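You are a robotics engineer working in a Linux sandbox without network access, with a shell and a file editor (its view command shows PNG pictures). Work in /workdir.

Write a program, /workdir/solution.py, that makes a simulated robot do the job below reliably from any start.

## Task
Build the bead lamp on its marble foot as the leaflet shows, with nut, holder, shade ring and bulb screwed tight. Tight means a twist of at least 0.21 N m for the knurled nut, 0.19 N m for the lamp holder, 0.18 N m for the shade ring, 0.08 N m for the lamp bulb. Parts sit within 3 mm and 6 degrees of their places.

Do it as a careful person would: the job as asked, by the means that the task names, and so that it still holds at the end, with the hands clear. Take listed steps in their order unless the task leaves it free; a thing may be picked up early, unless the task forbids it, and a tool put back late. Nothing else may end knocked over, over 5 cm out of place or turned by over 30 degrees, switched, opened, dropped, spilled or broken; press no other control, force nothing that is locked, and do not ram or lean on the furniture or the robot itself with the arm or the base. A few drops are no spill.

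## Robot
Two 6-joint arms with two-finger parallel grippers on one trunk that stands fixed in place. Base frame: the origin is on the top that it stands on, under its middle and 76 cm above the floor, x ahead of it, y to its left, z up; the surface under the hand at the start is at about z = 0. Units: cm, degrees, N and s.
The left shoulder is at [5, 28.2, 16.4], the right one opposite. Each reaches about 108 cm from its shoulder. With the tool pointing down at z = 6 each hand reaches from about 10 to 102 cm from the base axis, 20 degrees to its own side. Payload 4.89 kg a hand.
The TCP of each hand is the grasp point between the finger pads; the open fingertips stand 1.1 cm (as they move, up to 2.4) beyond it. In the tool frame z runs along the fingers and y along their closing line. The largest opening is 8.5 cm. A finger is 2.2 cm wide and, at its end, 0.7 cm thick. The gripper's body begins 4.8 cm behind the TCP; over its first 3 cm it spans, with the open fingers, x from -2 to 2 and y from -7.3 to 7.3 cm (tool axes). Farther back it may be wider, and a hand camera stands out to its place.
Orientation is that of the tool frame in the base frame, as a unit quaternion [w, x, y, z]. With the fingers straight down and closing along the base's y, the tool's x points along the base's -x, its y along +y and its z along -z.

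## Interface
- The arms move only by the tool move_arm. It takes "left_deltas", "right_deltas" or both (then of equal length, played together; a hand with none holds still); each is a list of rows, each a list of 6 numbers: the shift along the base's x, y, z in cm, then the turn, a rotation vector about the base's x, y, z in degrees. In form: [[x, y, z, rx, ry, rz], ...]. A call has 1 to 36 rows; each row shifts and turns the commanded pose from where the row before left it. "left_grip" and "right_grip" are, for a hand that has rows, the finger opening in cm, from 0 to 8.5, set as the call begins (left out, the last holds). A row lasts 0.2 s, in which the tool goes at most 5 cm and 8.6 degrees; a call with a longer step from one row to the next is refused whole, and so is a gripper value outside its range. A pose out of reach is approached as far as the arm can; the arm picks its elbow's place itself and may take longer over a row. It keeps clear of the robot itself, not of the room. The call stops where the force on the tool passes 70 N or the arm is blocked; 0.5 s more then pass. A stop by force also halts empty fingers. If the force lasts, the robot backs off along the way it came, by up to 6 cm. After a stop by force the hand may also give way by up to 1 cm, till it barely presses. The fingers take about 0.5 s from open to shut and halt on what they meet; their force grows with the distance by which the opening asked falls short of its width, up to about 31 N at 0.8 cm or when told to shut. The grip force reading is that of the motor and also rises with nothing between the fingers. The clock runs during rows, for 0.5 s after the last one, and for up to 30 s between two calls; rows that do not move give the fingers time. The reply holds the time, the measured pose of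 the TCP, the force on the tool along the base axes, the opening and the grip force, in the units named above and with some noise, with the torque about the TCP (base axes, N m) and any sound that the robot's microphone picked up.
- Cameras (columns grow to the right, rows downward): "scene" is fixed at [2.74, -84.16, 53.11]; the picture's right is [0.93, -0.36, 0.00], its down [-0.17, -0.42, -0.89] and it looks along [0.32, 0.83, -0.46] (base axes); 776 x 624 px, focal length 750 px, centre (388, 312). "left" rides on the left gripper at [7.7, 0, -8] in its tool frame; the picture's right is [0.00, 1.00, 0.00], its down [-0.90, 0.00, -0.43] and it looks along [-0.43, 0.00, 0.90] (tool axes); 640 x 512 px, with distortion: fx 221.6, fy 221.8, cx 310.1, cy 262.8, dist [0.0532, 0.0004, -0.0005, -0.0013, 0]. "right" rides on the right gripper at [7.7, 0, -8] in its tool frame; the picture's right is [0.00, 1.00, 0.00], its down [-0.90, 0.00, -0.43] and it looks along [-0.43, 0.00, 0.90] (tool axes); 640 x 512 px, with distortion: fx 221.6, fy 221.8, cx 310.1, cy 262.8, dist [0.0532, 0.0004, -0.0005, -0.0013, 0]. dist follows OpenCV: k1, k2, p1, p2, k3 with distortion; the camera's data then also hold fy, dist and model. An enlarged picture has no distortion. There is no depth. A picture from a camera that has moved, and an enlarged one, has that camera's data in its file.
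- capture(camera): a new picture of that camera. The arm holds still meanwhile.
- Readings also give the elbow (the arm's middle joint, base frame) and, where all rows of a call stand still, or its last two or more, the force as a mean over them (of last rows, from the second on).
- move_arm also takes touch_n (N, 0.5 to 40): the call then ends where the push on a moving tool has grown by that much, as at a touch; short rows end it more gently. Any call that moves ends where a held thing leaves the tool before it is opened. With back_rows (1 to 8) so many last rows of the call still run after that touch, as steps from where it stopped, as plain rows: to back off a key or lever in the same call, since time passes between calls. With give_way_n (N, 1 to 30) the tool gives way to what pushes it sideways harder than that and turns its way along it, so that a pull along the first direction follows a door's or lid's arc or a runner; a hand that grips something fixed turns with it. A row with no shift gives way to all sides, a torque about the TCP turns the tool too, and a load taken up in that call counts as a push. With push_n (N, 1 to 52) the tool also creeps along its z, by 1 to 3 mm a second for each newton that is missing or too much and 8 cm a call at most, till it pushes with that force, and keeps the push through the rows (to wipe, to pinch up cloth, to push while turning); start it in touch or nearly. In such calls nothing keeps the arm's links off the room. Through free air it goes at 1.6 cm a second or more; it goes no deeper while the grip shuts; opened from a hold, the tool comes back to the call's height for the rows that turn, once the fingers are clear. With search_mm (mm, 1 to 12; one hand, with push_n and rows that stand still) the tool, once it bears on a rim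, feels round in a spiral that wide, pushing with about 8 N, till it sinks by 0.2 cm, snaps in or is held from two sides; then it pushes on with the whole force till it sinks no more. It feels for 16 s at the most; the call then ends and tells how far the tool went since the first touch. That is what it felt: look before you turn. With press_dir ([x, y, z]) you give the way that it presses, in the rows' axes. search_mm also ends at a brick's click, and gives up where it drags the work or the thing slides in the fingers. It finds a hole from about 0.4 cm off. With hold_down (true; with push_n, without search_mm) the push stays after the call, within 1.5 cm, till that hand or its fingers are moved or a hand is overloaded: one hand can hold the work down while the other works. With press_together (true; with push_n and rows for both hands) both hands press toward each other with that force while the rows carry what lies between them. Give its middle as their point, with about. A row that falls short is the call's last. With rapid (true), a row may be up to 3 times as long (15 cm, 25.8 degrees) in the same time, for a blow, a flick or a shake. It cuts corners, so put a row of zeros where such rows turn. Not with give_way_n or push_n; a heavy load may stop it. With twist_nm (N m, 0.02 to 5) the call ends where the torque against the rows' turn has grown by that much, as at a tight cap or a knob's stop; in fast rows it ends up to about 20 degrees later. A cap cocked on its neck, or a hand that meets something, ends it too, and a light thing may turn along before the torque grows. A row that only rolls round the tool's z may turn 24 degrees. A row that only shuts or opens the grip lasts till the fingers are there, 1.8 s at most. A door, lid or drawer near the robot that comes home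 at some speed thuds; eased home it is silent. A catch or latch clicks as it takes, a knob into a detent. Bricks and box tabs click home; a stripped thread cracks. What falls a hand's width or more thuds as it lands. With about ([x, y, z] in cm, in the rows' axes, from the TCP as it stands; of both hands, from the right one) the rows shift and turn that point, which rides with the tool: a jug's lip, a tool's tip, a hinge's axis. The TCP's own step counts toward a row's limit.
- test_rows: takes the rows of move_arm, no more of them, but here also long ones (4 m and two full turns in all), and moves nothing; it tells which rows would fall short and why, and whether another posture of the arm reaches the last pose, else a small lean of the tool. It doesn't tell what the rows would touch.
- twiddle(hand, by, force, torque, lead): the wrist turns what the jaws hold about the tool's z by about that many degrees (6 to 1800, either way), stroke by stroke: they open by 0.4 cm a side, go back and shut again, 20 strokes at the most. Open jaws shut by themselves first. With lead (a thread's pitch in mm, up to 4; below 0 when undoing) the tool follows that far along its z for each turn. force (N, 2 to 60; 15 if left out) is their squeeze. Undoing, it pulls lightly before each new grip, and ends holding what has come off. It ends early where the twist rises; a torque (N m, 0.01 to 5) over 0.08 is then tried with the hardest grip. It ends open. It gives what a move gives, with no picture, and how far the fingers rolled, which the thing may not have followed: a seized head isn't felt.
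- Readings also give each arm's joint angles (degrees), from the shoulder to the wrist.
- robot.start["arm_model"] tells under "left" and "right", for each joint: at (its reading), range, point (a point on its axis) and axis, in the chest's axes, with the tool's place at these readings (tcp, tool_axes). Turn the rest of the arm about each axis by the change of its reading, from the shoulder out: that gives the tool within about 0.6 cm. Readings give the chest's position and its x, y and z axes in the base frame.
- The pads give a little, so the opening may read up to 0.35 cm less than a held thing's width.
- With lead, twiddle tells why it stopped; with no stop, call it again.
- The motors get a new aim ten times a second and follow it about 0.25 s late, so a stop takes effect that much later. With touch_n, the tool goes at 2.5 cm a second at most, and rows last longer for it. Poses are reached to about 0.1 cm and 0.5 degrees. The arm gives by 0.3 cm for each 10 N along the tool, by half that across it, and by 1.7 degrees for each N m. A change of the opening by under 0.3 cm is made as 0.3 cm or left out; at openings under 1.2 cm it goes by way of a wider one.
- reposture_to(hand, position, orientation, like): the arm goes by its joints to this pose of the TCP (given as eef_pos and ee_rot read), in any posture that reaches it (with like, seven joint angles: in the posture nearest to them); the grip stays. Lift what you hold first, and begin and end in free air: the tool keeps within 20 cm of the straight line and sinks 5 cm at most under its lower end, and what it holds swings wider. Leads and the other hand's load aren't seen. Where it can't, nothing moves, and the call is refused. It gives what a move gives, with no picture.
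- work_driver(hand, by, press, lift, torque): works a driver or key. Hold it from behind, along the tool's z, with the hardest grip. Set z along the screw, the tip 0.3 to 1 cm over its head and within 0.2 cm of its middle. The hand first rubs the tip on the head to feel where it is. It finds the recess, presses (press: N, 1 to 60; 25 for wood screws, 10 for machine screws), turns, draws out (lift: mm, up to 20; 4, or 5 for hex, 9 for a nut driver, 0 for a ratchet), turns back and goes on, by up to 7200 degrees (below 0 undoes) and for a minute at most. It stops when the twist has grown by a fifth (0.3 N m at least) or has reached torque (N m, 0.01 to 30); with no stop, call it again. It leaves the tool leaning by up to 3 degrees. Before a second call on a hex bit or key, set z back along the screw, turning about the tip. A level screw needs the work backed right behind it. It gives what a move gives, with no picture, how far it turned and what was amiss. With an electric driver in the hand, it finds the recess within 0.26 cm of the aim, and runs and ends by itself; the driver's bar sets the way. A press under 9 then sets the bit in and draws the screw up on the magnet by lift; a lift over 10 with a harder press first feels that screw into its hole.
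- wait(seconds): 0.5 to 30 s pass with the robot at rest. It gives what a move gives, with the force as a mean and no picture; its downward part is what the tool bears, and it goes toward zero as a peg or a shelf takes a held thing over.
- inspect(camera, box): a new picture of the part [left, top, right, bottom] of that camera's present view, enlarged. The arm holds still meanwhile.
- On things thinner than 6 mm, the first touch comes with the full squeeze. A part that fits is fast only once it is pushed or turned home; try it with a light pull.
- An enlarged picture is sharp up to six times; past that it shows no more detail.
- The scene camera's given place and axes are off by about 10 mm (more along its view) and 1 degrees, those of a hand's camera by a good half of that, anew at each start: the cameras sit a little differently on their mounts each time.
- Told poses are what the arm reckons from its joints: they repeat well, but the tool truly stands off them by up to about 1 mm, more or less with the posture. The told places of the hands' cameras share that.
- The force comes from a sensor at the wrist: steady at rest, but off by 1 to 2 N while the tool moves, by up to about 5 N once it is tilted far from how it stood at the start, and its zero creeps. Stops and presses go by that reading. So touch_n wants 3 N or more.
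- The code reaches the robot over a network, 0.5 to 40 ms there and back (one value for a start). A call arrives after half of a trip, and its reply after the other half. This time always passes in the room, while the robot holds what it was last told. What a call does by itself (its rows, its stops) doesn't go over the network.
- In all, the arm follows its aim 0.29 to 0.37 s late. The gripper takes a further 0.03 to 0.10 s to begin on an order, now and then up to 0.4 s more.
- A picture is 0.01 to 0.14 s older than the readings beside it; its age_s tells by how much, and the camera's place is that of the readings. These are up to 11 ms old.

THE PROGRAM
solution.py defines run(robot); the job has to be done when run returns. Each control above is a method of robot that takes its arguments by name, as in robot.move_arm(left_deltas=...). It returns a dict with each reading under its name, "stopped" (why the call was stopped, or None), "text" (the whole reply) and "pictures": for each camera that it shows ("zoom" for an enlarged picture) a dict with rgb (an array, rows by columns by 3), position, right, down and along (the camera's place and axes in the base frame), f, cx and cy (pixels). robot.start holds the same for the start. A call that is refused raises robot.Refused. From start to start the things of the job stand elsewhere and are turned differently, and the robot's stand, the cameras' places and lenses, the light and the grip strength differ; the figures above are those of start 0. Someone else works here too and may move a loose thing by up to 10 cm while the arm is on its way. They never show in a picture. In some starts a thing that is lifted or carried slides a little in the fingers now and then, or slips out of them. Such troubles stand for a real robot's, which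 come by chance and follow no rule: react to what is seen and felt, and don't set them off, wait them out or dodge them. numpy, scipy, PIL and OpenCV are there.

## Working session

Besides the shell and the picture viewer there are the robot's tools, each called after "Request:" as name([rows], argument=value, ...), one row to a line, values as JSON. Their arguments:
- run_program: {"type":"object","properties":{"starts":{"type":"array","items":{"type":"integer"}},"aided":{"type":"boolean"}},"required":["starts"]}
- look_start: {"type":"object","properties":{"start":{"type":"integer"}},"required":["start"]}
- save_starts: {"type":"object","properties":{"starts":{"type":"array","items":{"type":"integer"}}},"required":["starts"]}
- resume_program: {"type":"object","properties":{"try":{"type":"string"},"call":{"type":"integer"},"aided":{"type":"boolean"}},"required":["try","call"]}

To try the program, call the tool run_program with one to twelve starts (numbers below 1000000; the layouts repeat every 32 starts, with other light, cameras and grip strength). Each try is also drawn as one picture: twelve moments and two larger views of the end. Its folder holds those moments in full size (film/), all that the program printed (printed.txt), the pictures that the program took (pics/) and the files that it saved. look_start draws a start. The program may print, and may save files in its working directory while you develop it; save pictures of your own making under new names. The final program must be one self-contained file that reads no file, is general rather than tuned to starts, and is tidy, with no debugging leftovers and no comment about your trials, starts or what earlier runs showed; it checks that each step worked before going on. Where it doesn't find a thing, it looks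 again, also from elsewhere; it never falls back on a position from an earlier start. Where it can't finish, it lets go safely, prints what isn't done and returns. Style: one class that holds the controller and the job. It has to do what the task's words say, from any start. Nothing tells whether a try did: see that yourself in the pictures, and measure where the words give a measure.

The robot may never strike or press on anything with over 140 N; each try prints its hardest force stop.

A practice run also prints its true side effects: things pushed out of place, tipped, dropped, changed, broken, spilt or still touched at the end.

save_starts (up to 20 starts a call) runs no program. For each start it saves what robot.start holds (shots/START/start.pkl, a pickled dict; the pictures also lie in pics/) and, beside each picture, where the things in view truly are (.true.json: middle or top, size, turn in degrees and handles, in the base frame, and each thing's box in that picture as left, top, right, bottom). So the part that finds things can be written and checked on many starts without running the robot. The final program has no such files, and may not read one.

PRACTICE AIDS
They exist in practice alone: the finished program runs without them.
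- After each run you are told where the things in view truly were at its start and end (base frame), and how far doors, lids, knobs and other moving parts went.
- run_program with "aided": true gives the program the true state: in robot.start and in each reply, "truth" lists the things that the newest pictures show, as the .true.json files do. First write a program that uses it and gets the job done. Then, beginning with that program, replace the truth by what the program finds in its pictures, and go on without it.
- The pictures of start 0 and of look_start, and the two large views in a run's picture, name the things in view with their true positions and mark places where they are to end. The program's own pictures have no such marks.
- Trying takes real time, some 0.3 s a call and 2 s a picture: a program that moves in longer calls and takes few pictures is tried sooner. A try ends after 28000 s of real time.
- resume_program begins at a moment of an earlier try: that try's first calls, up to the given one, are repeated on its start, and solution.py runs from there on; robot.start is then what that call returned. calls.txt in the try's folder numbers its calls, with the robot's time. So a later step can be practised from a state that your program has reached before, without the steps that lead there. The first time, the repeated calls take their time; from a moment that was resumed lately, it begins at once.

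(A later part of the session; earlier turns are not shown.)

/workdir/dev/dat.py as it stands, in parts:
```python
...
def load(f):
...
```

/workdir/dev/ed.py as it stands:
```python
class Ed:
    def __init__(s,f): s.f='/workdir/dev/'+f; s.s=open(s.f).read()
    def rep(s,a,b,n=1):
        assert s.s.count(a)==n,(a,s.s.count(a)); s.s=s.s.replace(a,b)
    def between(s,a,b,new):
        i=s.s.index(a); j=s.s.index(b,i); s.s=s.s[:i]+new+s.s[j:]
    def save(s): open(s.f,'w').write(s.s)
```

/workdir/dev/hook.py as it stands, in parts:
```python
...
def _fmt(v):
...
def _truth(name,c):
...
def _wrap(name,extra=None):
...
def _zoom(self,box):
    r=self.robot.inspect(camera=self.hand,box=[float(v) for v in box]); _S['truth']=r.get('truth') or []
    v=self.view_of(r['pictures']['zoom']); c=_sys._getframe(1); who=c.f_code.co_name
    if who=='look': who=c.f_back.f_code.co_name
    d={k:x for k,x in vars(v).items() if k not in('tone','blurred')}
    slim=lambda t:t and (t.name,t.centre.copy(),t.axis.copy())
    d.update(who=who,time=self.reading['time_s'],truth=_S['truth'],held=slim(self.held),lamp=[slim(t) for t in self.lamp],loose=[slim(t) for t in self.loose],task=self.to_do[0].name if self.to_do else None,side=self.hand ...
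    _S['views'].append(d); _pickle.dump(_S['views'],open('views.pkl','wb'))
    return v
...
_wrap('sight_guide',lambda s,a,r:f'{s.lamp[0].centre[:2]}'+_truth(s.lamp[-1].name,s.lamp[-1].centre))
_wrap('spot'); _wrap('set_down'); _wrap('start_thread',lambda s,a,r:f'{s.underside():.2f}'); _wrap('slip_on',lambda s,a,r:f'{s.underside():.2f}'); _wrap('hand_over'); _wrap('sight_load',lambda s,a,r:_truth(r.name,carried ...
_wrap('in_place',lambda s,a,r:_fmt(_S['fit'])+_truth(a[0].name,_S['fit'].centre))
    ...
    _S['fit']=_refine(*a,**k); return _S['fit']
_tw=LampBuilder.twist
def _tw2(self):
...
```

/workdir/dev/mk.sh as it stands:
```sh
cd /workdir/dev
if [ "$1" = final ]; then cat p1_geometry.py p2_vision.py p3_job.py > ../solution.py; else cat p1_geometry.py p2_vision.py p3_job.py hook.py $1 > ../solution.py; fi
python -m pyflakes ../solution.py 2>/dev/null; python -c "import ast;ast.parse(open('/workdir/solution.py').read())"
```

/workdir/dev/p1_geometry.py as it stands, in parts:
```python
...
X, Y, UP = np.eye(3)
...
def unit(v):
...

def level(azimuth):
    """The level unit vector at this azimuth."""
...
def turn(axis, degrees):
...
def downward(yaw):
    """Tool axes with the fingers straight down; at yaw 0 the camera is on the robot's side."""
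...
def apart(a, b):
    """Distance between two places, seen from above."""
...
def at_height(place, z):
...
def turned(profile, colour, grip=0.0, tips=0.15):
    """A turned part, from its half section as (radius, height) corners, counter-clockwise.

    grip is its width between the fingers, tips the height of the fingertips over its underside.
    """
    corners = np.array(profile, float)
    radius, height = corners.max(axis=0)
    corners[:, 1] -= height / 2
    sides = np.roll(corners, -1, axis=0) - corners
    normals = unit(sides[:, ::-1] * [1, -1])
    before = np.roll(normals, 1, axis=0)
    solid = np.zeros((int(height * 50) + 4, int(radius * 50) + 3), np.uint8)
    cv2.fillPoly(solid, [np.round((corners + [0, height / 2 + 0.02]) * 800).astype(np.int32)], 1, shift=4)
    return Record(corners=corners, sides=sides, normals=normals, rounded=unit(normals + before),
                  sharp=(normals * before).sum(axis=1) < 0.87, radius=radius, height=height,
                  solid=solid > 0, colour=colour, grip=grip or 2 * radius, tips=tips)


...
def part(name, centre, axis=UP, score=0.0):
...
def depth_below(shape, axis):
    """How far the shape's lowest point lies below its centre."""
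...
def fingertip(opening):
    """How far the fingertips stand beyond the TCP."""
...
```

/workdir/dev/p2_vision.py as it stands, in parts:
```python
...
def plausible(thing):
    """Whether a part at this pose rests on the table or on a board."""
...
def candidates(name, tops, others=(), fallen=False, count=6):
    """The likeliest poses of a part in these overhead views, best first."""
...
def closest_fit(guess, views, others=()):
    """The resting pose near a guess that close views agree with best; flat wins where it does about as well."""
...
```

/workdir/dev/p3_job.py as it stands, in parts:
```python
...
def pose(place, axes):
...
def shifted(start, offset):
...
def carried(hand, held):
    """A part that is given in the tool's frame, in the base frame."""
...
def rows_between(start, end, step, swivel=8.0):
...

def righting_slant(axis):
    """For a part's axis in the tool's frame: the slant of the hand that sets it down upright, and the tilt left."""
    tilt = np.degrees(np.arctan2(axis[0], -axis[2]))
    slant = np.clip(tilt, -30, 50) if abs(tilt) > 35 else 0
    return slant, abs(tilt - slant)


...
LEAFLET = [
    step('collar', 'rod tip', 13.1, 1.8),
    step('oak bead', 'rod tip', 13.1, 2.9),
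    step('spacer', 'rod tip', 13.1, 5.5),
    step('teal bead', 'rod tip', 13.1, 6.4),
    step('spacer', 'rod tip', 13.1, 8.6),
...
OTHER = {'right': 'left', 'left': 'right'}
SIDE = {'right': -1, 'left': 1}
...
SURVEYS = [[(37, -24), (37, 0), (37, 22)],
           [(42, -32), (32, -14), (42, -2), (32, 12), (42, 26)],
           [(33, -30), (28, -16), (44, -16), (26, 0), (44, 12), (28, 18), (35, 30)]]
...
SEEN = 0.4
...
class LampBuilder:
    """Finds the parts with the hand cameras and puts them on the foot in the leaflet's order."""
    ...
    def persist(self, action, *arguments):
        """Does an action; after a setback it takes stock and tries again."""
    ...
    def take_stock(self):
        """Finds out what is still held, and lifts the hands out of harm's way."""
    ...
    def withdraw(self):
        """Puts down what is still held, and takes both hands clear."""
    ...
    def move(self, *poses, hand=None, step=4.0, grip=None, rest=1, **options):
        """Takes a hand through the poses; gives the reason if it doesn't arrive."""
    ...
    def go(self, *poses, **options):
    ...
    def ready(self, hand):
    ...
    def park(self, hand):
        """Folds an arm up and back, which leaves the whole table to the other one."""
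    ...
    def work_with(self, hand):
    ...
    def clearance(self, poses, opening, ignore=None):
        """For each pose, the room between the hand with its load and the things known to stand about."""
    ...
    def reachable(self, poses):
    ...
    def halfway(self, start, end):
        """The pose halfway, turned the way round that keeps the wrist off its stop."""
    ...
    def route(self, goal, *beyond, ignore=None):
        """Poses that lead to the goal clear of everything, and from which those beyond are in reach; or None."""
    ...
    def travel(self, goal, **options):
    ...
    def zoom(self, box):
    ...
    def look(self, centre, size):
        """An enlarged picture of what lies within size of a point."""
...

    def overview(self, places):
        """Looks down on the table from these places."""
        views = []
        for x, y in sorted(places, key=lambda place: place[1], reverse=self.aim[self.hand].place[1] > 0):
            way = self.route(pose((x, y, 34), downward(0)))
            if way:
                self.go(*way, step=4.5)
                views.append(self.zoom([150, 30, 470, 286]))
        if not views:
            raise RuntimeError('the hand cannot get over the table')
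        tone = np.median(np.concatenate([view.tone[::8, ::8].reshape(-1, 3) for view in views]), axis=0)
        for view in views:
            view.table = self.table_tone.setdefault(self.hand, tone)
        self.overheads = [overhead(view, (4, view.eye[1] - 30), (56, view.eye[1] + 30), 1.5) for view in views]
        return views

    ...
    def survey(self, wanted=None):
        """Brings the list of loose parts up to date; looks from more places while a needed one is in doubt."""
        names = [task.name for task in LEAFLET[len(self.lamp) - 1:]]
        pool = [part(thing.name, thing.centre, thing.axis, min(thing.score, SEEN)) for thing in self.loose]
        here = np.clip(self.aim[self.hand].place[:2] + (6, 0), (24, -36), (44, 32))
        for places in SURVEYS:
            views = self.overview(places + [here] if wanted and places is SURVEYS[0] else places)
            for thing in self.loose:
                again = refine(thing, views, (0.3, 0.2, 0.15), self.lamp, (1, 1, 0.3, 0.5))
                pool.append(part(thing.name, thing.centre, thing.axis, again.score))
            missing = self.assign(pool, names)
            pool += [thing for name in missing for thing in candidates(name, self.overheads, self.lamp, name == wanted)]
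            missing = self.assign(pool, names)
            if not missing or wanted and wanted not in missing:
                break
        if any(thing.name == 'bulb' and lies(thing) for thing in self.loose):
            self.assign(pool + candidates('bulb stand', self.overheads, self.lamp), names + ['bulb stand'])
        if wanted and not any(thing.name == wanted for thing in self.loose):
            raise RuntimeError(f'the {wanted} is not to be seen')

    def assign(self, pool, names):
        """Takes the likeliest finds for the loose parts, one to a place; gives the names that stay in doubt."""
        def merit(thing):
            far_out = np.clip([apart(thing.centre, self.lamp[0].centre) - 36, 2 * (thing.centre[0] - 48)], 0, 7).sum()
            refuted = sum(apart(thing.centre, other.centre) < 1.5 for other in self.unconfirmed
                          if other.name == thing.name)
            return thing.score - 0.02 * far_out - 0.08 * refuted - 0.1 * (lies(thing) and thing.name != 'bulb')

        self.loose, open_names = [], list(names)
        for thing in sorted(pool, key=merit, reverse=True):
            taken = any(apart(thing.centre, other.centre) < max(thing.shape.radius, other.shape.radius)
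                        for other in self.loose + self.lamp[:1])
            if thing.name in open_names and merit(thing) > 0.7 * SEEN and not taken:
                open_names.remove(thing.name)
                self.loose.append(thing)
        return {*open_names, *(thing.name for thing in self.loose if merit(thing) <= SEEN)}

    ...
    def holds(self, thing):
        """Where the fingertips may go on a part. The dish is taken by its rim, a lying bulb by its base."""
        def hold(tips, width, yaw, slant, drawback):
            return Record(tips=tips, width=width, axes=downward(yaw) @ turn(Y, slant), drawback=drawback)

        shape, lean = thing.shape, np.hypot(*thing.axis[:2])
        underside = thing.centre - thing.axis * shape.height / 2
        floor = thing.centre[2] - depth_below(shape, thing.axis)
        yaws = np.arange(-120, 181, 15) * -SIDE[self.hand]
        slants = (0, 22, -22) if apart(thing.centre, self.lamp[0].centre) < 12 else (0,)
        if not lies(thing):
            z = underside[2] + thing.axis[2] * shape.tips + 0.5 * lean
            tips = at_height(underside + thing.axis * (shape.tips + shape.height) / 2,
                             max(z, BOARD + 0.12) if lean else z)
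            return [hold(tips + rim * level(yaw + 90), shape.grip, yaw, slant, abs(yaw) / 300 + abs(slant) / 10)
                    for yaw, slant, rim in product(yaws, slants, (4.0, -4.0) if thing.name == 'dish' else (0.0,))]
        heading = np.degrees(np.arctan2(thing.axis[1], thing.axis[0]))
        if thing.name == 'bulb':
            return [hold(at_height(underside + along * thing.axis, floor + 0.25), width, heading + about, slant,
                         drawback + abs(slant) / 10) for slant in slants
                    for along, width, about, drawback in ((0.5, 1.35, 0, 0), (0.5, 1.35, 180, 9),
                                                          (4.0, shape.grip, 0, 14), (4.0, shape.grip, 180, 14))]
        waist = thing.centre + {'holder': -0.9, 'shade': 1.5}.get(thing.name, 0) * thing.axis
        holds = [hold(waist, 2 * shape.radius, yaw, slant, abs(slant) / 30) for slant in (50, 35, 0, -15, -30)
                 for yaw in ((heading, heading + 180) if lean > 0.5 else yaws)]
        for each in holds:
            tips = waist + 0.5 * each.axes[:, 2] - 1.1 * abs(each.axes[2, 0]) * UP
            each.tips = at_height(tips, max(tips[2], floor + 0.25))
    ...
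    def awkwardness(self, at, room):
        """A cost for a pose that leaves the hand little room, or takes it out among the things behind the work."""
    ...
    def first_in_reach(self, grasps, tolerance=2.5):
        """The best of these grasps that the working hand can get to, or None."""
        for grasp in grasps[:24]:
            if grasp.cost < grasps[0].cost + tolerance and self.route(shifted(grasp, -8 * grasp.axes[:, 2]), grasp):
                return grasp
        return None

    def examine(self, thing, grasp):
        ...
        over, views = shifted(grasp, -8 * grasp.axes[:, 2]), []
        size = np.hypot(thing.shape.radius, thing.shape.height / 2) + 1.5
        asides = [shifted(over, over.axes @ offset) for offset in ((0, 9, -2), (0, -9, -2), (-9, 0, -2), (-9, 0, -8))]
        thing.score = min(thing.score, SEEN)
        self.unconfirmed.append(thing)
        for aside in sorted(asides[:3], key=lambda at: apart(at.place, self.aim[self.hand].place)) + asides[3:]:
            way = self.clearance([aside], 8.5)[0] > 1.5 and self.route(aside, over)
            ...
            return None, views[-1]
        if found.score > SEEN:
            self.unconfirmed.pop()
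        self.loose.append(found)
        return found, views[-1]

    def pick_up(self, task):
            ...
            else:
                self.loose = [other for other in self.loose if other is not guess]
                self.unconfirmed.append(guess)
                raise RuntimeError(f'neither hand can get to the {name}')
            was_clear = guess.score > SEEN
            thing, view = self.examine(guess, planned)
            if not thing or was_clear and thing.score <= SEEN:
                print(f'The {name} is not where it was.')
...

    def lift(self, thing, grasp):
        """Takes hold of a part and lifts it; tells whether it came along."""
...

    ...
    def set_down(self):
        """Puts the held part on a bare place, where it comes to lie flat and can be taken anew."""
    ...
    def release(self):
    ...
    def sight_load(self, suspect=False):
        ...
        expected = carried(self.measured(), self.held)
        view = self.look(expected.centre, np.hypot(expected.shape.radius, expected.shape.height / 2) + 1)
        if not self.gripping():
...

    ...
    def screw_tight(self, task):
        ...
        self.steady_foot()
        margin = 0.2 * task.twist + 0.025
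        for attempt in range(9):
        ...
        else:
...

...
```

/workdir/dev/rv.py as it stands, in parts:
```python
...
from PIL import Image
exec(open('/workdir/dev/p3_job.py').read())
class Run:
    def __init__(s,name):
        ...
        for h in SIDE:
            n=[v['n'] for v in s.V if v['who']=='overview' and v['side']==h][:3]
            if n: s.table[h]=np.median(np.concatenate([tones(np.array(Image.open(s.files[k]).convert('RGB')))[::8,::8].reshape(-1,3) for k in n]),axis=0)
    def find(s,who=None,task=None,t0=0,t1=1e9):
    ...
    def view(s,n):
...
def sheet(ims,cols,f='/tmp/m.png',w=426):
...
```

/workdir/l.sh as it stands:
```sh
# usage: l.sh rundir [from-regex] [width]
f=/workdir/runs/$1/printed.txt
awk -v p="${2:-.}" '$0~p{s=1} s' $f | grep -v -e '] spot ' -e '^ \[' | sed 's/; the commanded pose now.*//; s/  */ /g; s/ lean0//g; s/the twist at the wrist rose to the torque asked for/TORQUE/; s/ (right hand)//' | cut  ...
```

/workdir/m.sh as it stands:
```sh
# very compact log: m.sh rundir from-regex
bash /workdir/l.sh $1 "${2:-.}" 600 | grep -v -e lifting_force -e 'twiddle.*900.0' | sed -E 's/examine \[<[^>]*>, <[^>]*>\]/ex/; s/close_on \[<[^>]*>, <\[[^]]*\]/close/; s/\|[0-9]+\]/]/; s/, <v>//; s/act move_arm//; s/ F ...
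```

```bash
cd /workdir/dev; cat > reach.py <<'E'

def _run3(self):
    for hand in SIDE:
        self.go(pose(at_height(self.aim[hand].place, 36), downward(0)), self.ready(hand), hand=hand)
    self.park('right'); self.mount_error={h:np.zeros(6) for h in SIDE}
    out={}; texts={}
    for hand in ('left','right'):
        self.work_with(hand)
        print(hand,[p for p in sum(SURVEYS,[]) if not self.route(pose((*p,34),downward(0)))])
        self.travel(pose((33,0,22),downward(0))); start=self.aim[hand]
        for x in (9,13,17):
            for y in (-44,-36,-28,-20,-10,0,10,20,28,36,44):
                if y*SIDE[hand]>10 and abs(y)<44: continue
                for slant in (0,22,-22,45):
                    for yaw in np.arange(-120,181,30)*-SIDE[hand]:
                        axes=downward(yaw)@turn(Y,slant); g=pose(np.array([x,y,0.8])-2.3*axes[:,2],axes); o=shifted(g,-8*axes[:,2])
                        inward=o.place+9*unit(at_height((33,0)-o.place[:2],0)); last=pose(at_height(inward,18),axes)
                        out[hand,x,y,slant,int(yaw)]=self.reachable([self.halfway(start,last),last,o,g,shifted(g,8*UP)])
    _pickle.dump(out,open('reach.pkl','wb'))
LampBuilder.run=_run3
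E
bash mk.sh reach.py
cat > /tmp/a.py <<'E'
import sys; sys.path.insert(0,'/workdir/dev')
from rv import *
R=Run('033_start223')
N=R.find('overview',t0=1560,t1=1600)[:4]+R.find('examine',t0=1871,t1=1896)
ims=[R.view(n).rgb for n in N]
R=Run('033_start205'); N=R.find('overview',t0=440,t1=545); print(N,[R.V[n]['hand'].place for n in N])
ims+=[R.view(n).rgb for n in N if R.V[n]['hand'].place[1]>20][:3]
sheet(ims,3,w=520)
E
python /tmp/a.py; cd ..;  bash m.sh 033_start196 'ring: done' 200 | head -30; grep -a -B8 "bulb: bears" runs/033_start196/printed.txt | cut -c1-220
```

```text
[62, 63, 64, 65, 74, 75, 76, 77] [array([ 37.09, -23.96,  33.96]), array([27.65, -5.07, 33.98]), array([37.04,  0.03, 34.  ]), array([37.05, 21.91, 34.  ]), array([24.03, 24.64, 34.1 ]), array([37.  , 21.99, 34.07]), array([36.97,  0.  , 34.05]), array([ 36.97, -23.97,  34.04])]
ring: done
[1361] ex -> [<bulb [ 29.3 -15.32 3.6 ] t0.0 s0.82>] d[ 0.1 -0.02 -0. ] t0
[1370] close yaw120>] -> True right o3.08 <bulb [-0.06 0. 2.05] t0.3 s0.82>
INJECTED drop of bulb [ 29.39 -15.21 10.69]
Setback: injected
[1396] survey bulb(29,-16 t4 s0.74)
[1410] ex -> [<bulb [ 29.32 -15.66 3.6 ] t0.0 s0.84>] d[ 0.12 -0.16 -0. ] t6
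[1418] close yaw30>] -> True right o3.12 <bulb [0.08 0. 2.06] t0.3 s0.84>
[1424] sight_load [False] -> <bulb [-0.16 -0.06 2.08] t12.4 s0.54> d[0.24 0.21 0.01] t8
[1424] guide True [32. -5.02] d[-0. -0.12 0. ] t0
[1433]  left [33.41, 0.44, 3.8] F [-6.0, 1.5, 29.9] Mz 0.07 o 0.0 
[1435] sight_load [False] -> <bulb [-0.13 -0.09 2.08] t12.4 s0.53> d[ 0.29 0.23 -0.07] t8
[1435] guide True [32.12 -5.02] d[ 0.12 -0.12 0. ] t0
[1442]  right [31.87, -4.72, 20.43]: touch
[1444]  right [31.9, -4.71, 20.42]: touch
[1444] start_thread [bulb] -> False 15.57
[1448] sight_load [True] -> <bulb [0.11 0.02 2.04] t7.3 s0.57> d[ 0.22 -0.11 0.02] t8
[1448] guide True [32.12 -4.99] d[ 0.12 -0.09 0. ] t0
[1458]  right [31.9, -4.91, 19.54]: touch
[1464]  right [32.14, -5.03, 19.39] F [-8.7, 5.6, 5.7] Mz 0.01 o 3.08 
[1470] start_thread [bulb] -> True 14.56
[1542] act twiddle right [31.98, -4.94, 18.46] F [-1.0, 0.5, -0.6] Mz -0.01 o 4.49 fingers rolled: 847.0 strokes: 7 stopped: TORQUE
0.03 0.11 0.12 0.11 0.12 0.12 0.12 0.14 0.14 0.12 0.14 0.15 0.13 0.47 bulb: bears a twist of 0.45 N m
[1611] in_place [bulb] -> True <bulb [32.05 -5. 16.63] t4.2 s0.87> d[0.05 0. 0.03] t0
bulb: done
[1622] ex -> [<shade [ 34.55 -35.42 4.5 ] t0.0 s0.73>] d[-0.05 -0.02 0. ] t0
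[1633] close yaw-0>] -> True right o7.4 <shade [0.06 0. 2.03] t0.1 s0.73>
[1639] sight_load [False] -> <shade [ 0.11 -0.13 2.03] t0.1 s0.62> d[-0.02 -0.13 0.03] t0
[1639] guide True [32.02 -5.03] d[ 0.02 -0.03 0. ] t0
[1646]  right [32.11, -4.91, 20.46]: touch
[1448|5920] sight_guide [bulb] -> True [32.12 -4.99] TRUE d[ 0.12 -0.09  0.  ] t0
[1454|5952] lifting_force [] -> -0.60 
[1458|5976]   act move_arm right [31.9, -4.91, 19.54] F [0.0, 1.7, 0.3] Mz 0.02 o 3.08 stopped in row 16 (right hand): touch; the commanded pose now lies on the row's line, as far along as the tool got
[1464|6013]   act move_arm right [32.14, -5.03, 19.39] F [-8.7, 5.6, 5.7] Mz 0.01 o 3.08 
[1466|6029] lifting_force [] -> -2.00 
[1468|6045] lifting_force [] -> -7.30 
[1470|6051] start_thread [bulb] -> True 14.56
[1542|6424]   act twiddle right [31.98, -4.94, 18.46] F [-1.0, 0.5, -0.6] Mz -0.01 o 4.49 fingers rolled: 847.0 strokes: 7 stopped: the twist at the wrist rose to the torque asked for
0.03 0.11 0.12 0.11 0.12 0.12 0.12 0.14 0.14 0.12 0.14 0.15 0.13 0.47 bulb: bears a twist of 0.45 N m
```

Request:
run_program(starts=[205], aided=true)

```text
start 205: the program ran to its end; ended at 47 s after 2164 calls; force stops 0; side effects: none; picture: runs/034_start205/film.png
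truly, at the start (base frame, cm): lamp collar middle [35.0, -15.9, 1.4], turned -90.0 degrees; oak bead middle [22.3, -26.1, 2.1], turned -90.0 degrees; lamp spacer middle [24.1, 7.8, 0.9], turned -154.0 degrees; teal bead middle [17.8, 2.3, 1.9], turned 139.0 degrees; lamp spacer middle [19.6, -4.8, 1.3], turned -90.0 degrees; red bead middle [15.7, 26.0, 1.5], turned 107.0 degrees; shade dish middle [22.3, -36.1, 1.4], turned -90.0 degrees; opal shade middle [34.2, -38.3, 4.5], turned 145.0 degrees; shade lid middle [34.7, -25.1, 2.2], turned -90.0 degrees; knurled nut middle [23.6, 26.2, 1.1], turned 101.0 degrees; lamp holder middle [19.7, 13.7, 2.4], turned -90.0 degrees; shade ring middle [20.0, -18.1, 1.6], turned -90.0 degrees; lamp bulb middle [27.3, -16.6, 3.6], turned -90.0 degrees; lid middle [64.0, 1.4, 10.7], turned 90.0 degrees; leaflet middle [54.2, -27.0, 13.3], turned -92.0 degrees; teapot lid middle [55.9, 20.7, 12.9], turned 110.0 degrees
truly, at the end (base frame, cm): lamp collar middle [35.0, -15.9, 1.4], turned -90.0 degrees; oak bead middle [22.3, -26.1, 2.1], turned -90.0 degrees; lamp spacer middle [24.1, 7.8, 0.9], turned -154.0 degrees; teal bead middle [17.8, 2.3, 1.9], turned 139.0 degrees; lamp spacer middle [19.6, -4.8, 1.3], turned -90.0 degrees; red bead middle [15.7, 26.0, 1.5], turned 107.0 degrees; shade dish middle [22.3, -36.1, 1.4], turned -90.0 degrees; opal shade middle [34.2, -38.3, 4.5], turned 145.0 degrees; shade lid middle [34.7, -25.1, 2.2], turned -90.0 degrees; knurled nut middle [23.6, 26.2, 1.1], turned 101.0 degrees; lamp holder middle [19.7, 13.7, 2.4], turned -90.0 degrees; shade ring middle [20.0, -18.1, 1.6], turned -90.0 degrees; lamp bulb middle [27.3, -16.6, 3.6], turned -90.0 degrees; lamp foot middle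 [30.0, -6.1, 6.6], turned -90.0 degrees; sugar bowl lid middle [49.0, 0.4, 7.6], turned 90.0 degrees; sugar bowl middle [49.0, 0.4, 3.3], turned 90.0 degrees
truly, parts that move: kettle lid turns from 0 (shut) to 82 (open) degrees: -0 at the start, -0 to -0 on the way, -0 at the end
left [(42, -32)]
right []
cpu 4.210426131
```

View /tmp/m.png

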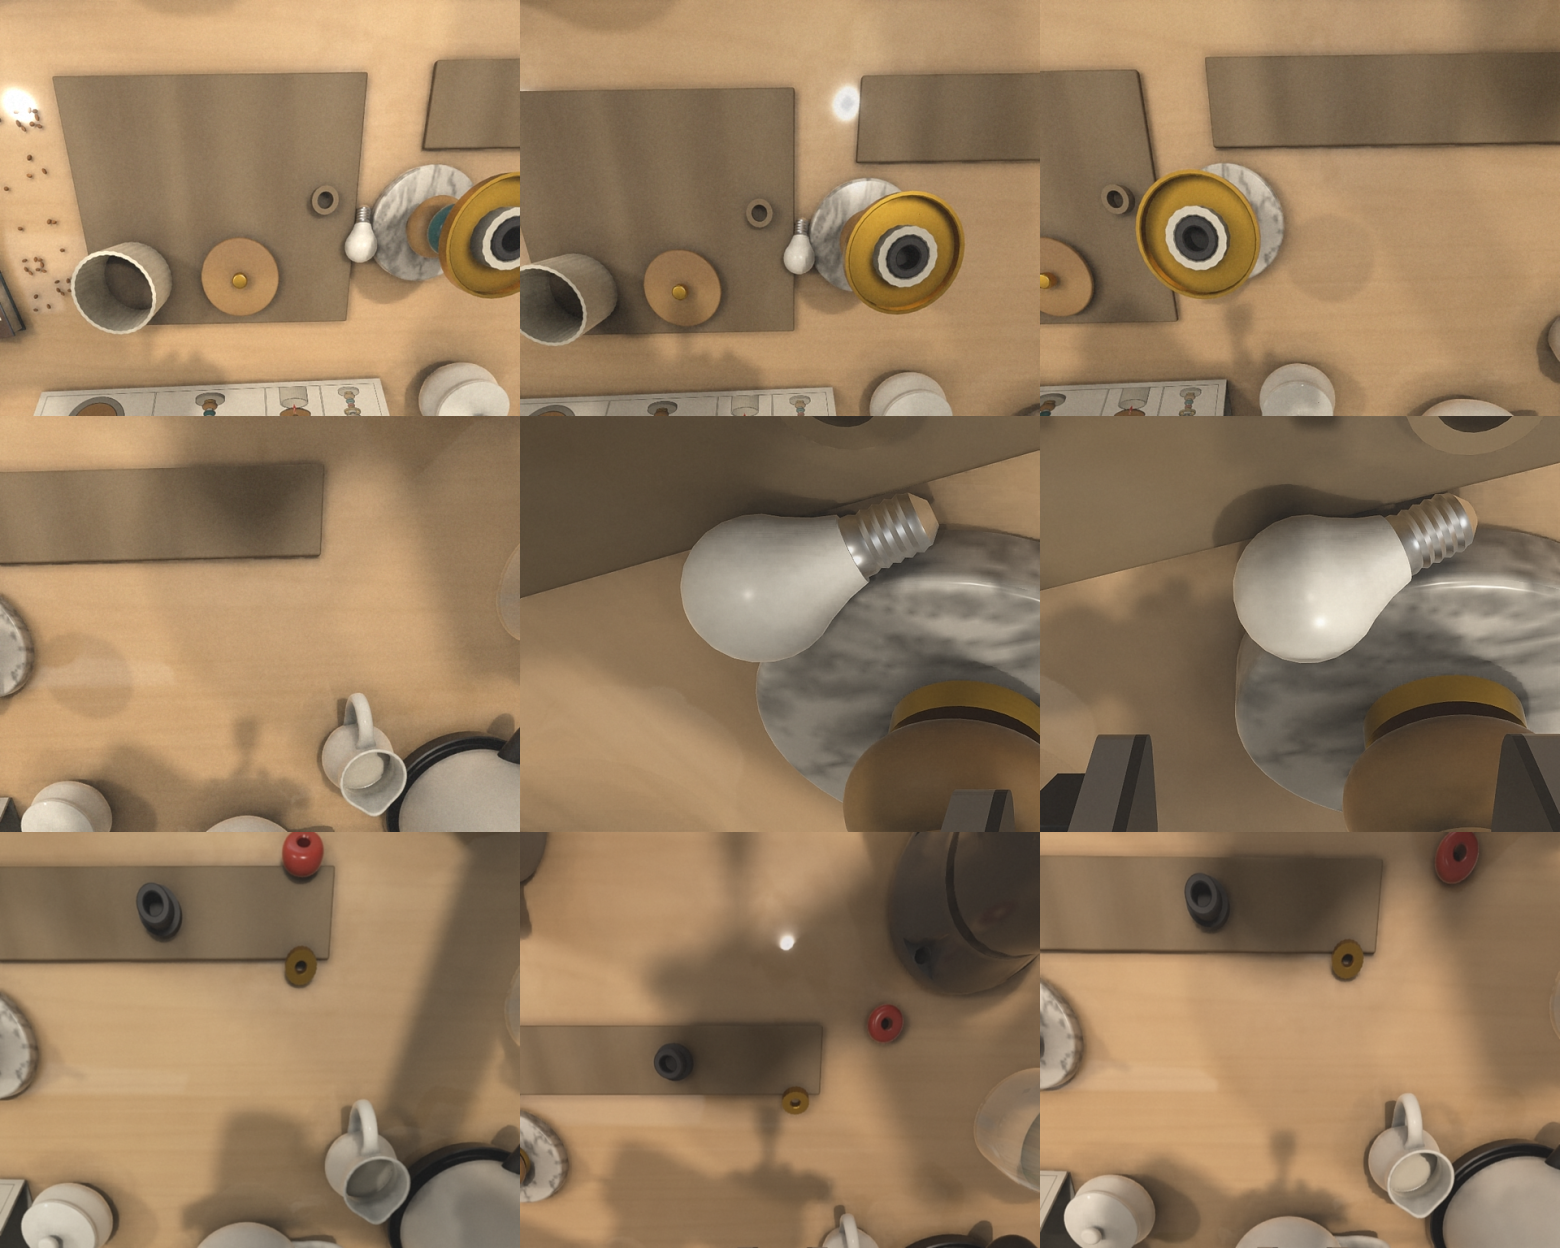

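```bash
cd /workdir; cat > /tmp/b.py <<'E'
import pickle,collections
o=pickle.load(open('runs/034_start205/reach.pkl','rb'))
D=collections.defaultdict(lambda:collections.defaultdict(str))
for (h,x,y,s,yaw),v in o.items(): D[h,x,y][s]+='#' if v else '.'
for k,v in D.items():
    if k[0]=='right': print(f'{str(k):22}',*v.values())
E
python /tmp/b.py
```

```text
('right', 9, -44)      ........... ........... ........... ...........
('right', 9, -10)      .########## ...######.# .#..##...## ...####....
('right', 9, 0)        ...#.#...## ...###..... .........## ...####....
('right', 9, 10)       .########## .########.. .##....#### ..#####..#.
('right', 9, 20)       .########## .########## ....#..#### .#####.....
('right', 9, 28)       .......##.. .###....... ......####. ..##.......
('right', 9, 36)       ........... ........... ........... ...........
('right', 9, 44)       ........... ........... ........... ...........
('right', 13, -44)     ........... ........... ........... ...........
('right', 13, -10)     ########### ..######### ###.##..### ...#####...
('right', 13, 0)       .########## .#########. .###.###### ..######...
('right', 13, 10)      .########## .#########. .###..##### .#######.#.
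('right', 13, 20)      .########## .########## ....#.##### .######....
('right', 13, 28)      ......####. .####...... ......##### .####......
('right', 13, 36)      ........... ........... ........... ...#.......
('right', 13, 44)      ........... ........... ........... ...........
('right', 17, -44)     ........... ........... ........... ...##......
('right', 17, -10)     ########### ..######### ######..### ...######.#
('right', 17, 0)       .########## .########## .###.###### ..#######..
('right', 17, 10)      .########## .########## .########## .#########.
('right', 17, 20)      .########## .########## .#.######## .######....
('right', 17, 28)      .#.##.##### .#####..... ......##### .#####.....
('right', 17, 36)      ........... ...##...... .........## ..###......
('right', 17, 44)      ........... ........... ..........# ...........
```

```bash
cd /workdir; for r in runs/03[0123]_*; do grep -a -B1 "bulb: bears" $r/printed.txt | sed -E 's/.*twiddle right \[[^,]*, [^,]*, ([0-9.]*)\].*rolled: ([0-9.]*) strokes: ([0-9]*).*/z\1 r\2/; s/bulb: bears.*//; s/0\././g' | tr '\n' ' '; echo ${r:5:3}${r:14}; done | grep z; grep -n -A12 -B22 " 160[0-9]\.[0-9]" runs/033_start196/calls.txt | cut -c1-160 | grep -v wait | head -30; cat dev/probe.py
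```

```text
z18.58 r844.0 .02 .02 .12 .12 .14 .14  030121
z18.44 r85.0 -.02 -.03 .08 .06 .08 .07 .09 .10 .12  03064
z18.68 r846.0 .00 -.00 .11 .11 .11 .13  03066
z18.54 r849.0 -.02 -.03 .09 .08 .09 .10  03072
z18.43 r843.0 .03 .03 .14 .15 .16  03076
z18.51 r847.0 .01 .13  03077
z18.53 r849.0 .00 .13  03078
z18.48 r845.0 .01 .13 .11 .12 .14  03088
z18.46 r844.0 -.01 -.03 .08 .07 .08 .09 .10 .11  031132
z18.79 r847.0 -.01 .11  031135
z18.31 r844.0 .02 .02 .13 .13 .13 .13 .13 .14 .16  031139
z18.26 r846.0 -.02 -.01 .10 .10 .10 .03 .11  031145
z18.29 r844.0 .00 .10 .10 .10 .12 .11 .11 .13  031146
z18.32 r845.0 .02 .14 .14 .14  031148
z18.27 r843.0 -.03 .08 .09 .09 .11  031149
z18.39 r848.0 -.03 .08 .07 .08 .08 .09  031150
z18.31 r849.0 .04 .04 .15 .15 .17  031154
z18.55 r836.0 .00 .01 .13  031155
z18.38 r848.0 .02 .01 .12 .13 .13 .15  032151
z18.52 r846.0 .00 .00 .11 .12 .11 .14  032161
z18.5 r847.0 .01 .12 .11 .11 .12 .12 .13  032163
z18.57 r847.0 -.01 -.01 .10 .10 .10 .10 .12  032165
z18.3 r843.0 -.04 .06 .05 .07 .07 .08 .09  032170
z18.18 r841.0 -.00 .00 .10 .10 .11 .12 .12 .13  032175
z18.48 r843.0 .01 .13 .14  032176
z18.2 r845.0 .00 .12 .12 .12 .13  032179
z18.41 r848.0 .00 .11 .11 .11 .12 .12 .13  032182
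z18.67 r845.0 .02 .02 .13 .14 .13 .13 .14 .13 .13 .11 .14 .14  032188
z18.45 r843.0 -.04 .08 .06 .07 .08 .08 .09  032190
z18.36 r842.0 -.01 .11 .12  033169
z18.31 r842.0 .00 .12 .12 .13  033192
z18.46 r847.0 .03 .11 .12 .11 .12 .12 .12 .14 .14 .12 .14 .15 .13 .47  033196
z18.5 r842.0 .01 .00 .11 .11 .12 .12 .13 .14  033198
z18.38 r846.0 -.02 .09 .08 .09 .10 .11  033209
z18.31 r849.0 -.02 .11  033212
z18.47 r844.0 -.01 .02 .10 .10 .11 .13  033216
z18.37 r848.0 .01 .14  033221
1622-1622 1578.8 s move_arm
1626-1626 1583.1 s move_arm
1630-1630 1587.4 s move_arm
1634-1634 1591.7 s move_arm
1638-1638 1596.1 s move_arm
1642:1642 1600.4 s move_arm
1646:1646 1605.3 s move_arm
1647:1647 1606.9 s move_arm
1648:1648 1607.0 s test_rows
1649:1649 1608.8 s move_arm
1650:1650 1608.8 s inspect
1651:1651 1609.1 s test_rows
1652-1652 1610.9 s move_arm
1653-1653 1611.0 s inspect
1654-1654 1615.5 s move_arm
1655-1655 1617.4 s reposture_to
1656-1656 1617.5 s test_rows
1657-1657 1617.5 s test_rows
1658-1658 1619.8 s move_arm
1659-1659 1619.8 s inspect
1660-1660 1619.8 s test_rows
1661-1661 1622.1 s move_arm
1662-1662 1622.1 s inspect
1663-1663 1622.9 s test_rows

_pt=LampBuilder.proves_tight
def _pt2(self,task):
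    ok=_pt(self,task)
    if ok and self.lamp[0].centre[1]>-2:
        print('PROBE',task.name,end=' ')
        self.twist(); self.set_fingers(0)
        for _ in range(16):
            self.act('move_arm', right_deltas=[[0,0,0,0,0,-0.5]]*6+STILL*3); print(self.reading['right_moment'][2],end=' ')
        print()
        self.aim['right']=self.measured(); self.set_fingers(SHAPES[task.name].grip+1.2)
    return ok
LampBuilder.proves_tight=_pt2
```

```bash
cd /workdir/dev; cat > /tmp/e.py <<'E'
import sys; sys.path.insert(0,'/workdir/dev')
from ed import Ed
e=Ed('p1_geometry.py')
e.rep("""radius=radius, height=height,
                  solid=solid > 0, colour=colour,""","""radius=radius, height=height,
                  extent=np.hypot(radius, height / 2), solid=solid > 0, colour=colour,""")
e.rep(" grip=grip or 2 * radius, tips=tips)"," grip=grip or 2 * radius,\n                  tips=tips)")
e.save()
e=Ed('p3_job.py')
e.rep("margin = 0.2 * task.twist + 0.025","margin = 0.3 * task.twist")
e.rep("size = np.hypot(thing.shape.radius, thing.shape.height / 2) + 1.5","size = thing.shape.extent + 1.5")
e.rep("np.hypot(expected.shape.radius, expected.shape.height / 2)","expected.shape.extent")
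e.rep("np.hypot(thing.shape.radius, thing.shape.height / 2)","thing.shape.extent")
e.rep('''    def overview(self, places):
        """Looks down on the table from these places."""
        views = []
        for x, y in sorted(places, key=lambda place: place[1], reverse=self.aim[self.hand].place[1] > 0):
            way = self.route(pose((x, y, 34), downward(0)))
            if way:
                self.go(*way, step=4.5)
                views.append(self.zoom([150, 30, 470, 286]))
        if not views:
            raise RuntimeError('the hand cannot get over the table')
''','''    def views_from(self, places, take):
        """Takes a picture from high over each of these places that the hand can get to."""
        views = []
        for x, y in sorted(places, key=lambda place: place[1], reverse=self.aim[self.hand].place[1] > 0):
            way = self.route(pose((x, y, 34), downward(0)))
            if way:
                self.go(*way, step=4.5)
                views.append(take())
        if not views:
            raise RuntimeError('the hand cannot get over the table')
        return views

    def overview(self, places):
        """Looks down on the table from these places."""
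        views = self.views_from(places, lambda: self.zoom([150, 30, 470, 286]))
''')
e.rep('''def righting_slant(axis):''','''def lookout(place, aside=0):
    """From where over the table the hand's camera has a good view of a place."""
    return np.clip(place[:2] + (6, 0), (24, -28), (42, 28)) + (0, aside)


def righting_slant(axis):''')
e.rep("""        here = np.clip(self.aim[self.hand].place[:2] + (6, 0), (24, -36), (44, 32))
        for places in SURVEYS:
            views = self.overview(places + [here] if wanted and places is SURVEYS[0] else places)
""","""        nearby, checked = [lookout(self.aim[self.hand].place)] if wanted else [], set()
        for places in [SURVEYS[0] + nearby, *SURVEYS[1:]]:
            views = self.overview(places)
""")
e.rep("""            missing = self.assign(pool, names)
            if not missing or""","""            missing = self.assign(pool, names)
            while finds := [thing for thing in self.loose if thing.name == wanted and id(thing) not in checked]:
                self.look_again(finds[0])
                checked.add(id(finds[0]))
                missing = self.assign(pool, names)
            if not missing or""")
e.rep('''    def assign(self, pool, names):''','''    def look_again(self, thing):
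        """Corrects the pose and the score of a find by enlarged pictures from a safe height."""
        places = [lookout(thing.centre, aside) for aside in (-7, 7)]
        views = self.views_from(places, lambda: self.look(thing.centre, thing.shape.extent + 3.5))
        found = closest_fit(thing, views, self.lamp)
        thing.centre, thing.axis, thing.score = found.centre, found.axis, found.score * plausible(found)

    def assign(self, pool, names):''')
e.rep("""        slants = (0, 22, -22) if apart(thing.centre, self.lamp[0].centre) < 12 else (0,)
""","""        slants, per_degree = (0, 22, -22), 0.1 if apart(thing.centre, self.lamp[0].centre) < 12 else 0.4
""")
e.rep("abs(yaw) / 300 + abs(slant) / 10)","abs(yaw) / 300 + per_degree * abs(slant))")
e.rep("drawback + abs(slant) / 10) for slant","drawback + per_degree * abs(slant)) for slant")
e.rep("""        for grasp in grasps[:24]:
            if grasp.cost < grasps[0].cost + tolerance and self.route(shifted(grasp, -8 * grasp.axes[:, 2]), grasp):
                return grasp
        return None
""","""        grasps = [grasp for grasp in grasps if grasp.cost < grasps[0].cost + tolerance]
        while grasps:
            best = grasps[0]
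            if self.route(shifted(best, -8 * best.axes[:, 2]), best, shifted(best, 8 * UP)):
                return best
            grasps = [grasp for grasp in grasps if len(rows_between(grasp, best, 1.3, 5)) > 1]
        return None
""")
e.rep("""            else:
                self.loose = [other for other in self.loose if other is not guess]
                self.unconfirmed.append(guess)
                raise RuntimeError(f'neither hand can get to the {name}')
            was_clear = guess.score > SEEN
""","""            was_clear, guess.score = guess.score > SEEN, min(guess.score, SEEN)
            self.unconfirmed.append(guess)
            if not planned:
                if was_clear and (self.shove(guess, self.hand) or self.shove(guess, OTHER[self.hand])):
                    continue
                raise RuntimeError(f'neither hand can get to the {name}')
""")
e.rep("""        thing.score = min(thing.score, SEEN)
        self.unconfirmed.append(thing)
""","")
e.rep("""        if found.score > SEEN:
            self.unconfirmed.pop()
""","")
e.rep("""                continue
            options = self.grasps(thing, view)
""","""                continue
            if thing.score > SEEN:
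                self.unconfirmed.pop()
            options = self.grasps(thing, view)
""")
e.rep('''    def lift(self, thing, grasp):''','''    def shove(self, thing, hand):
        """Pushes a part that the fingers cannot get round out into the open; tells whether there was a way to."""
        self.work_with(hand)
        others, options = [other for other in self.loose + self.lamp[:1] if other is not thing], []
        for azimuth, yaw, slant in product(range(0, 360, 20), range(-180, 180, 30), (0, 35)):
            axes, along, size = downward(yaw) @ turn(Y, slant), level(azimuth), thing.shape.extent
            middle = pose(thing.centre - fingertip(0) * axes[:, 2], axes)
            start, end = shifted(middle, -(size + 1.5) * along), shifted(middle, (6 - size) * along)
            stroke = [shifted(start, -8 * axes[:, 2]), start, end, shifted(end, -8 * axes[:, 2])]
            room = self.clearance([middle, *stroke], 0, thing).min()
            free = min(apart(thing.centre + 7 * along, other.centre) - other.shape.radius for other in others)
            if room > 0:
                options.append((self.awkwardness(end, room) + 0.2 * apart(end.place, (36, 0)) - min(free, 6), stroke))
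        for _, (over, start, end, away) in sorted(options, key=lambda option: option[0])[:60]:
            if self.route(over, start, end, away):
                self.travel(over, grip=0)
                if not self.move(start, step=0.5, touch_n=6):
                    self.move(end, step=0.4, touch_n=6)
                self.go(shifted(self.aim[hand], -8 * end.axes[:, 2]), step=2.0)
                return True
        return False

    def lift(self, thing, grasp):''')
e.save()
e=Ed('hook.py')
e.rep("_wrap('spot');","_wrap('shove'); _wrap('look_again',lambda s,a,r:_fmt(_S['cf'])+_truth(a[0].name,a[0].centre)); _wrap('spot');")
e.rep("_tw=LampBuilder.twist","_cf=closest_fit\ndef closest_fit(*a):\n    _S['cf']=part(a[0].name,a[0].centre,a[0].axis,a[0].score); return _cf(*a)\n_tw=LampBuilder.twist")
e.rep("""    if who=='look': who=c.f_back.f_code.co_name
""","""    while who in('look','<lambda>','views_from'): c=c.f_back; who=c.f_code.co_name
""")
e.save()
E
python /tmp/e.py
cat > hardtest.py <<'E'

# dev: leave parts in hard places, then let the program fetch them
def _leave(self,task,place,axes,z):
    self.to_do=[task]; self.persist(self.pick_up,task)
    load=carried(pose((0,0,0),axes),self.held); goal=pose(at_height(place,z+depth_below(load.shape,load.axis))-load.centre,axes)
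    self.travel(shifted(goal,8*UP)); self.move(goal,step=0.5,touch_n=5); self.release(); self.go(shifted(goal,14*UP)); print('LEFT',task.name)
def _get(self,task):
    try: self.persist(self.fetch,task,downward(0)); print('GOT',task.name); self.set_down()
    except RuntimeError as t:
        print('FAILED',t); self.take_stock()
        if self.held: self.release()
def _run3(self):
    self.persist(self.prepare); self.persist(self.put_on,LEAFLET[0]); F=self.lamp[0].centre
    known=list(self.loose)
    for t in known:
        if t.name in('spacer','nut','holder','bulb','lid','shade','dish','oak bead'): self.look_again(part(t.name,t.centre,t.axis,t.score))
    print('FALSE')
    for name in ('spacer','nut','ring','bulb','holder'):
        for t in [t for t in candidates(name,self.overheads,self.lamp,True) if all(apart(t.centre,k.centre)>max(t.shape.radius,k.shape.radius) for k in known+self.lamp)][:2]: self.look_again(t)
    print('HARD')
    self.loose.append(part('bulb stand',at_height(next(t for t in known if t.name=='bulb').centre,1.6)))
    try: _leave(self,LEAFLET[10],F+(-0.5,-6.7,0),downward(0)@turn(Y,45),0.3)
    except RuntimeError as t: print('NOT LEFT',t); self.release()
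    self.lamp.append(part('dish',at_height(F,14.3)))
    try: self.persist(self.pick_up,LEAFLET[10]); print('GOT bulb'); self.set_down()
    except RuntimeError as t: print('FAILED',t)
    self.lamp.pop(); self.work_with('right'); self.survey()
    try: _leave(self,LEAFLET[5],(16.3,35),downward(-15)@turn(Y,22),0.1)
    except RuntimeError as t: print('NOT LEFT',t); self.release()
    _get(self,LEAFLET[5])
    try: _leave(self,LEAFLET[6],(10.5,-2),downward(-30)@turn(Y,10),0.5)
    except RuntimeError as t: print('NOT LEFT',t); self.release()
    _get(self,LEAFLET[6])
    self.withdraw()
LampBuilder.run=_run3
E
bash mk.sh hardtest.py; awk 'length>120{print FILENAME": "FNR}' p1_geometry.py p2_vision.py p3_job.py; python --version; python -c "
exec(open('p1_geometry.py').read()); print(downward(0)@turn(Y,45))"
```

```text
Python 3.13.15
[[-0.70710678  0.         -0.70710678]
 [ 0.          1.          0.        ]
 [ 0.70710678  0.         -0.70710678]]
```

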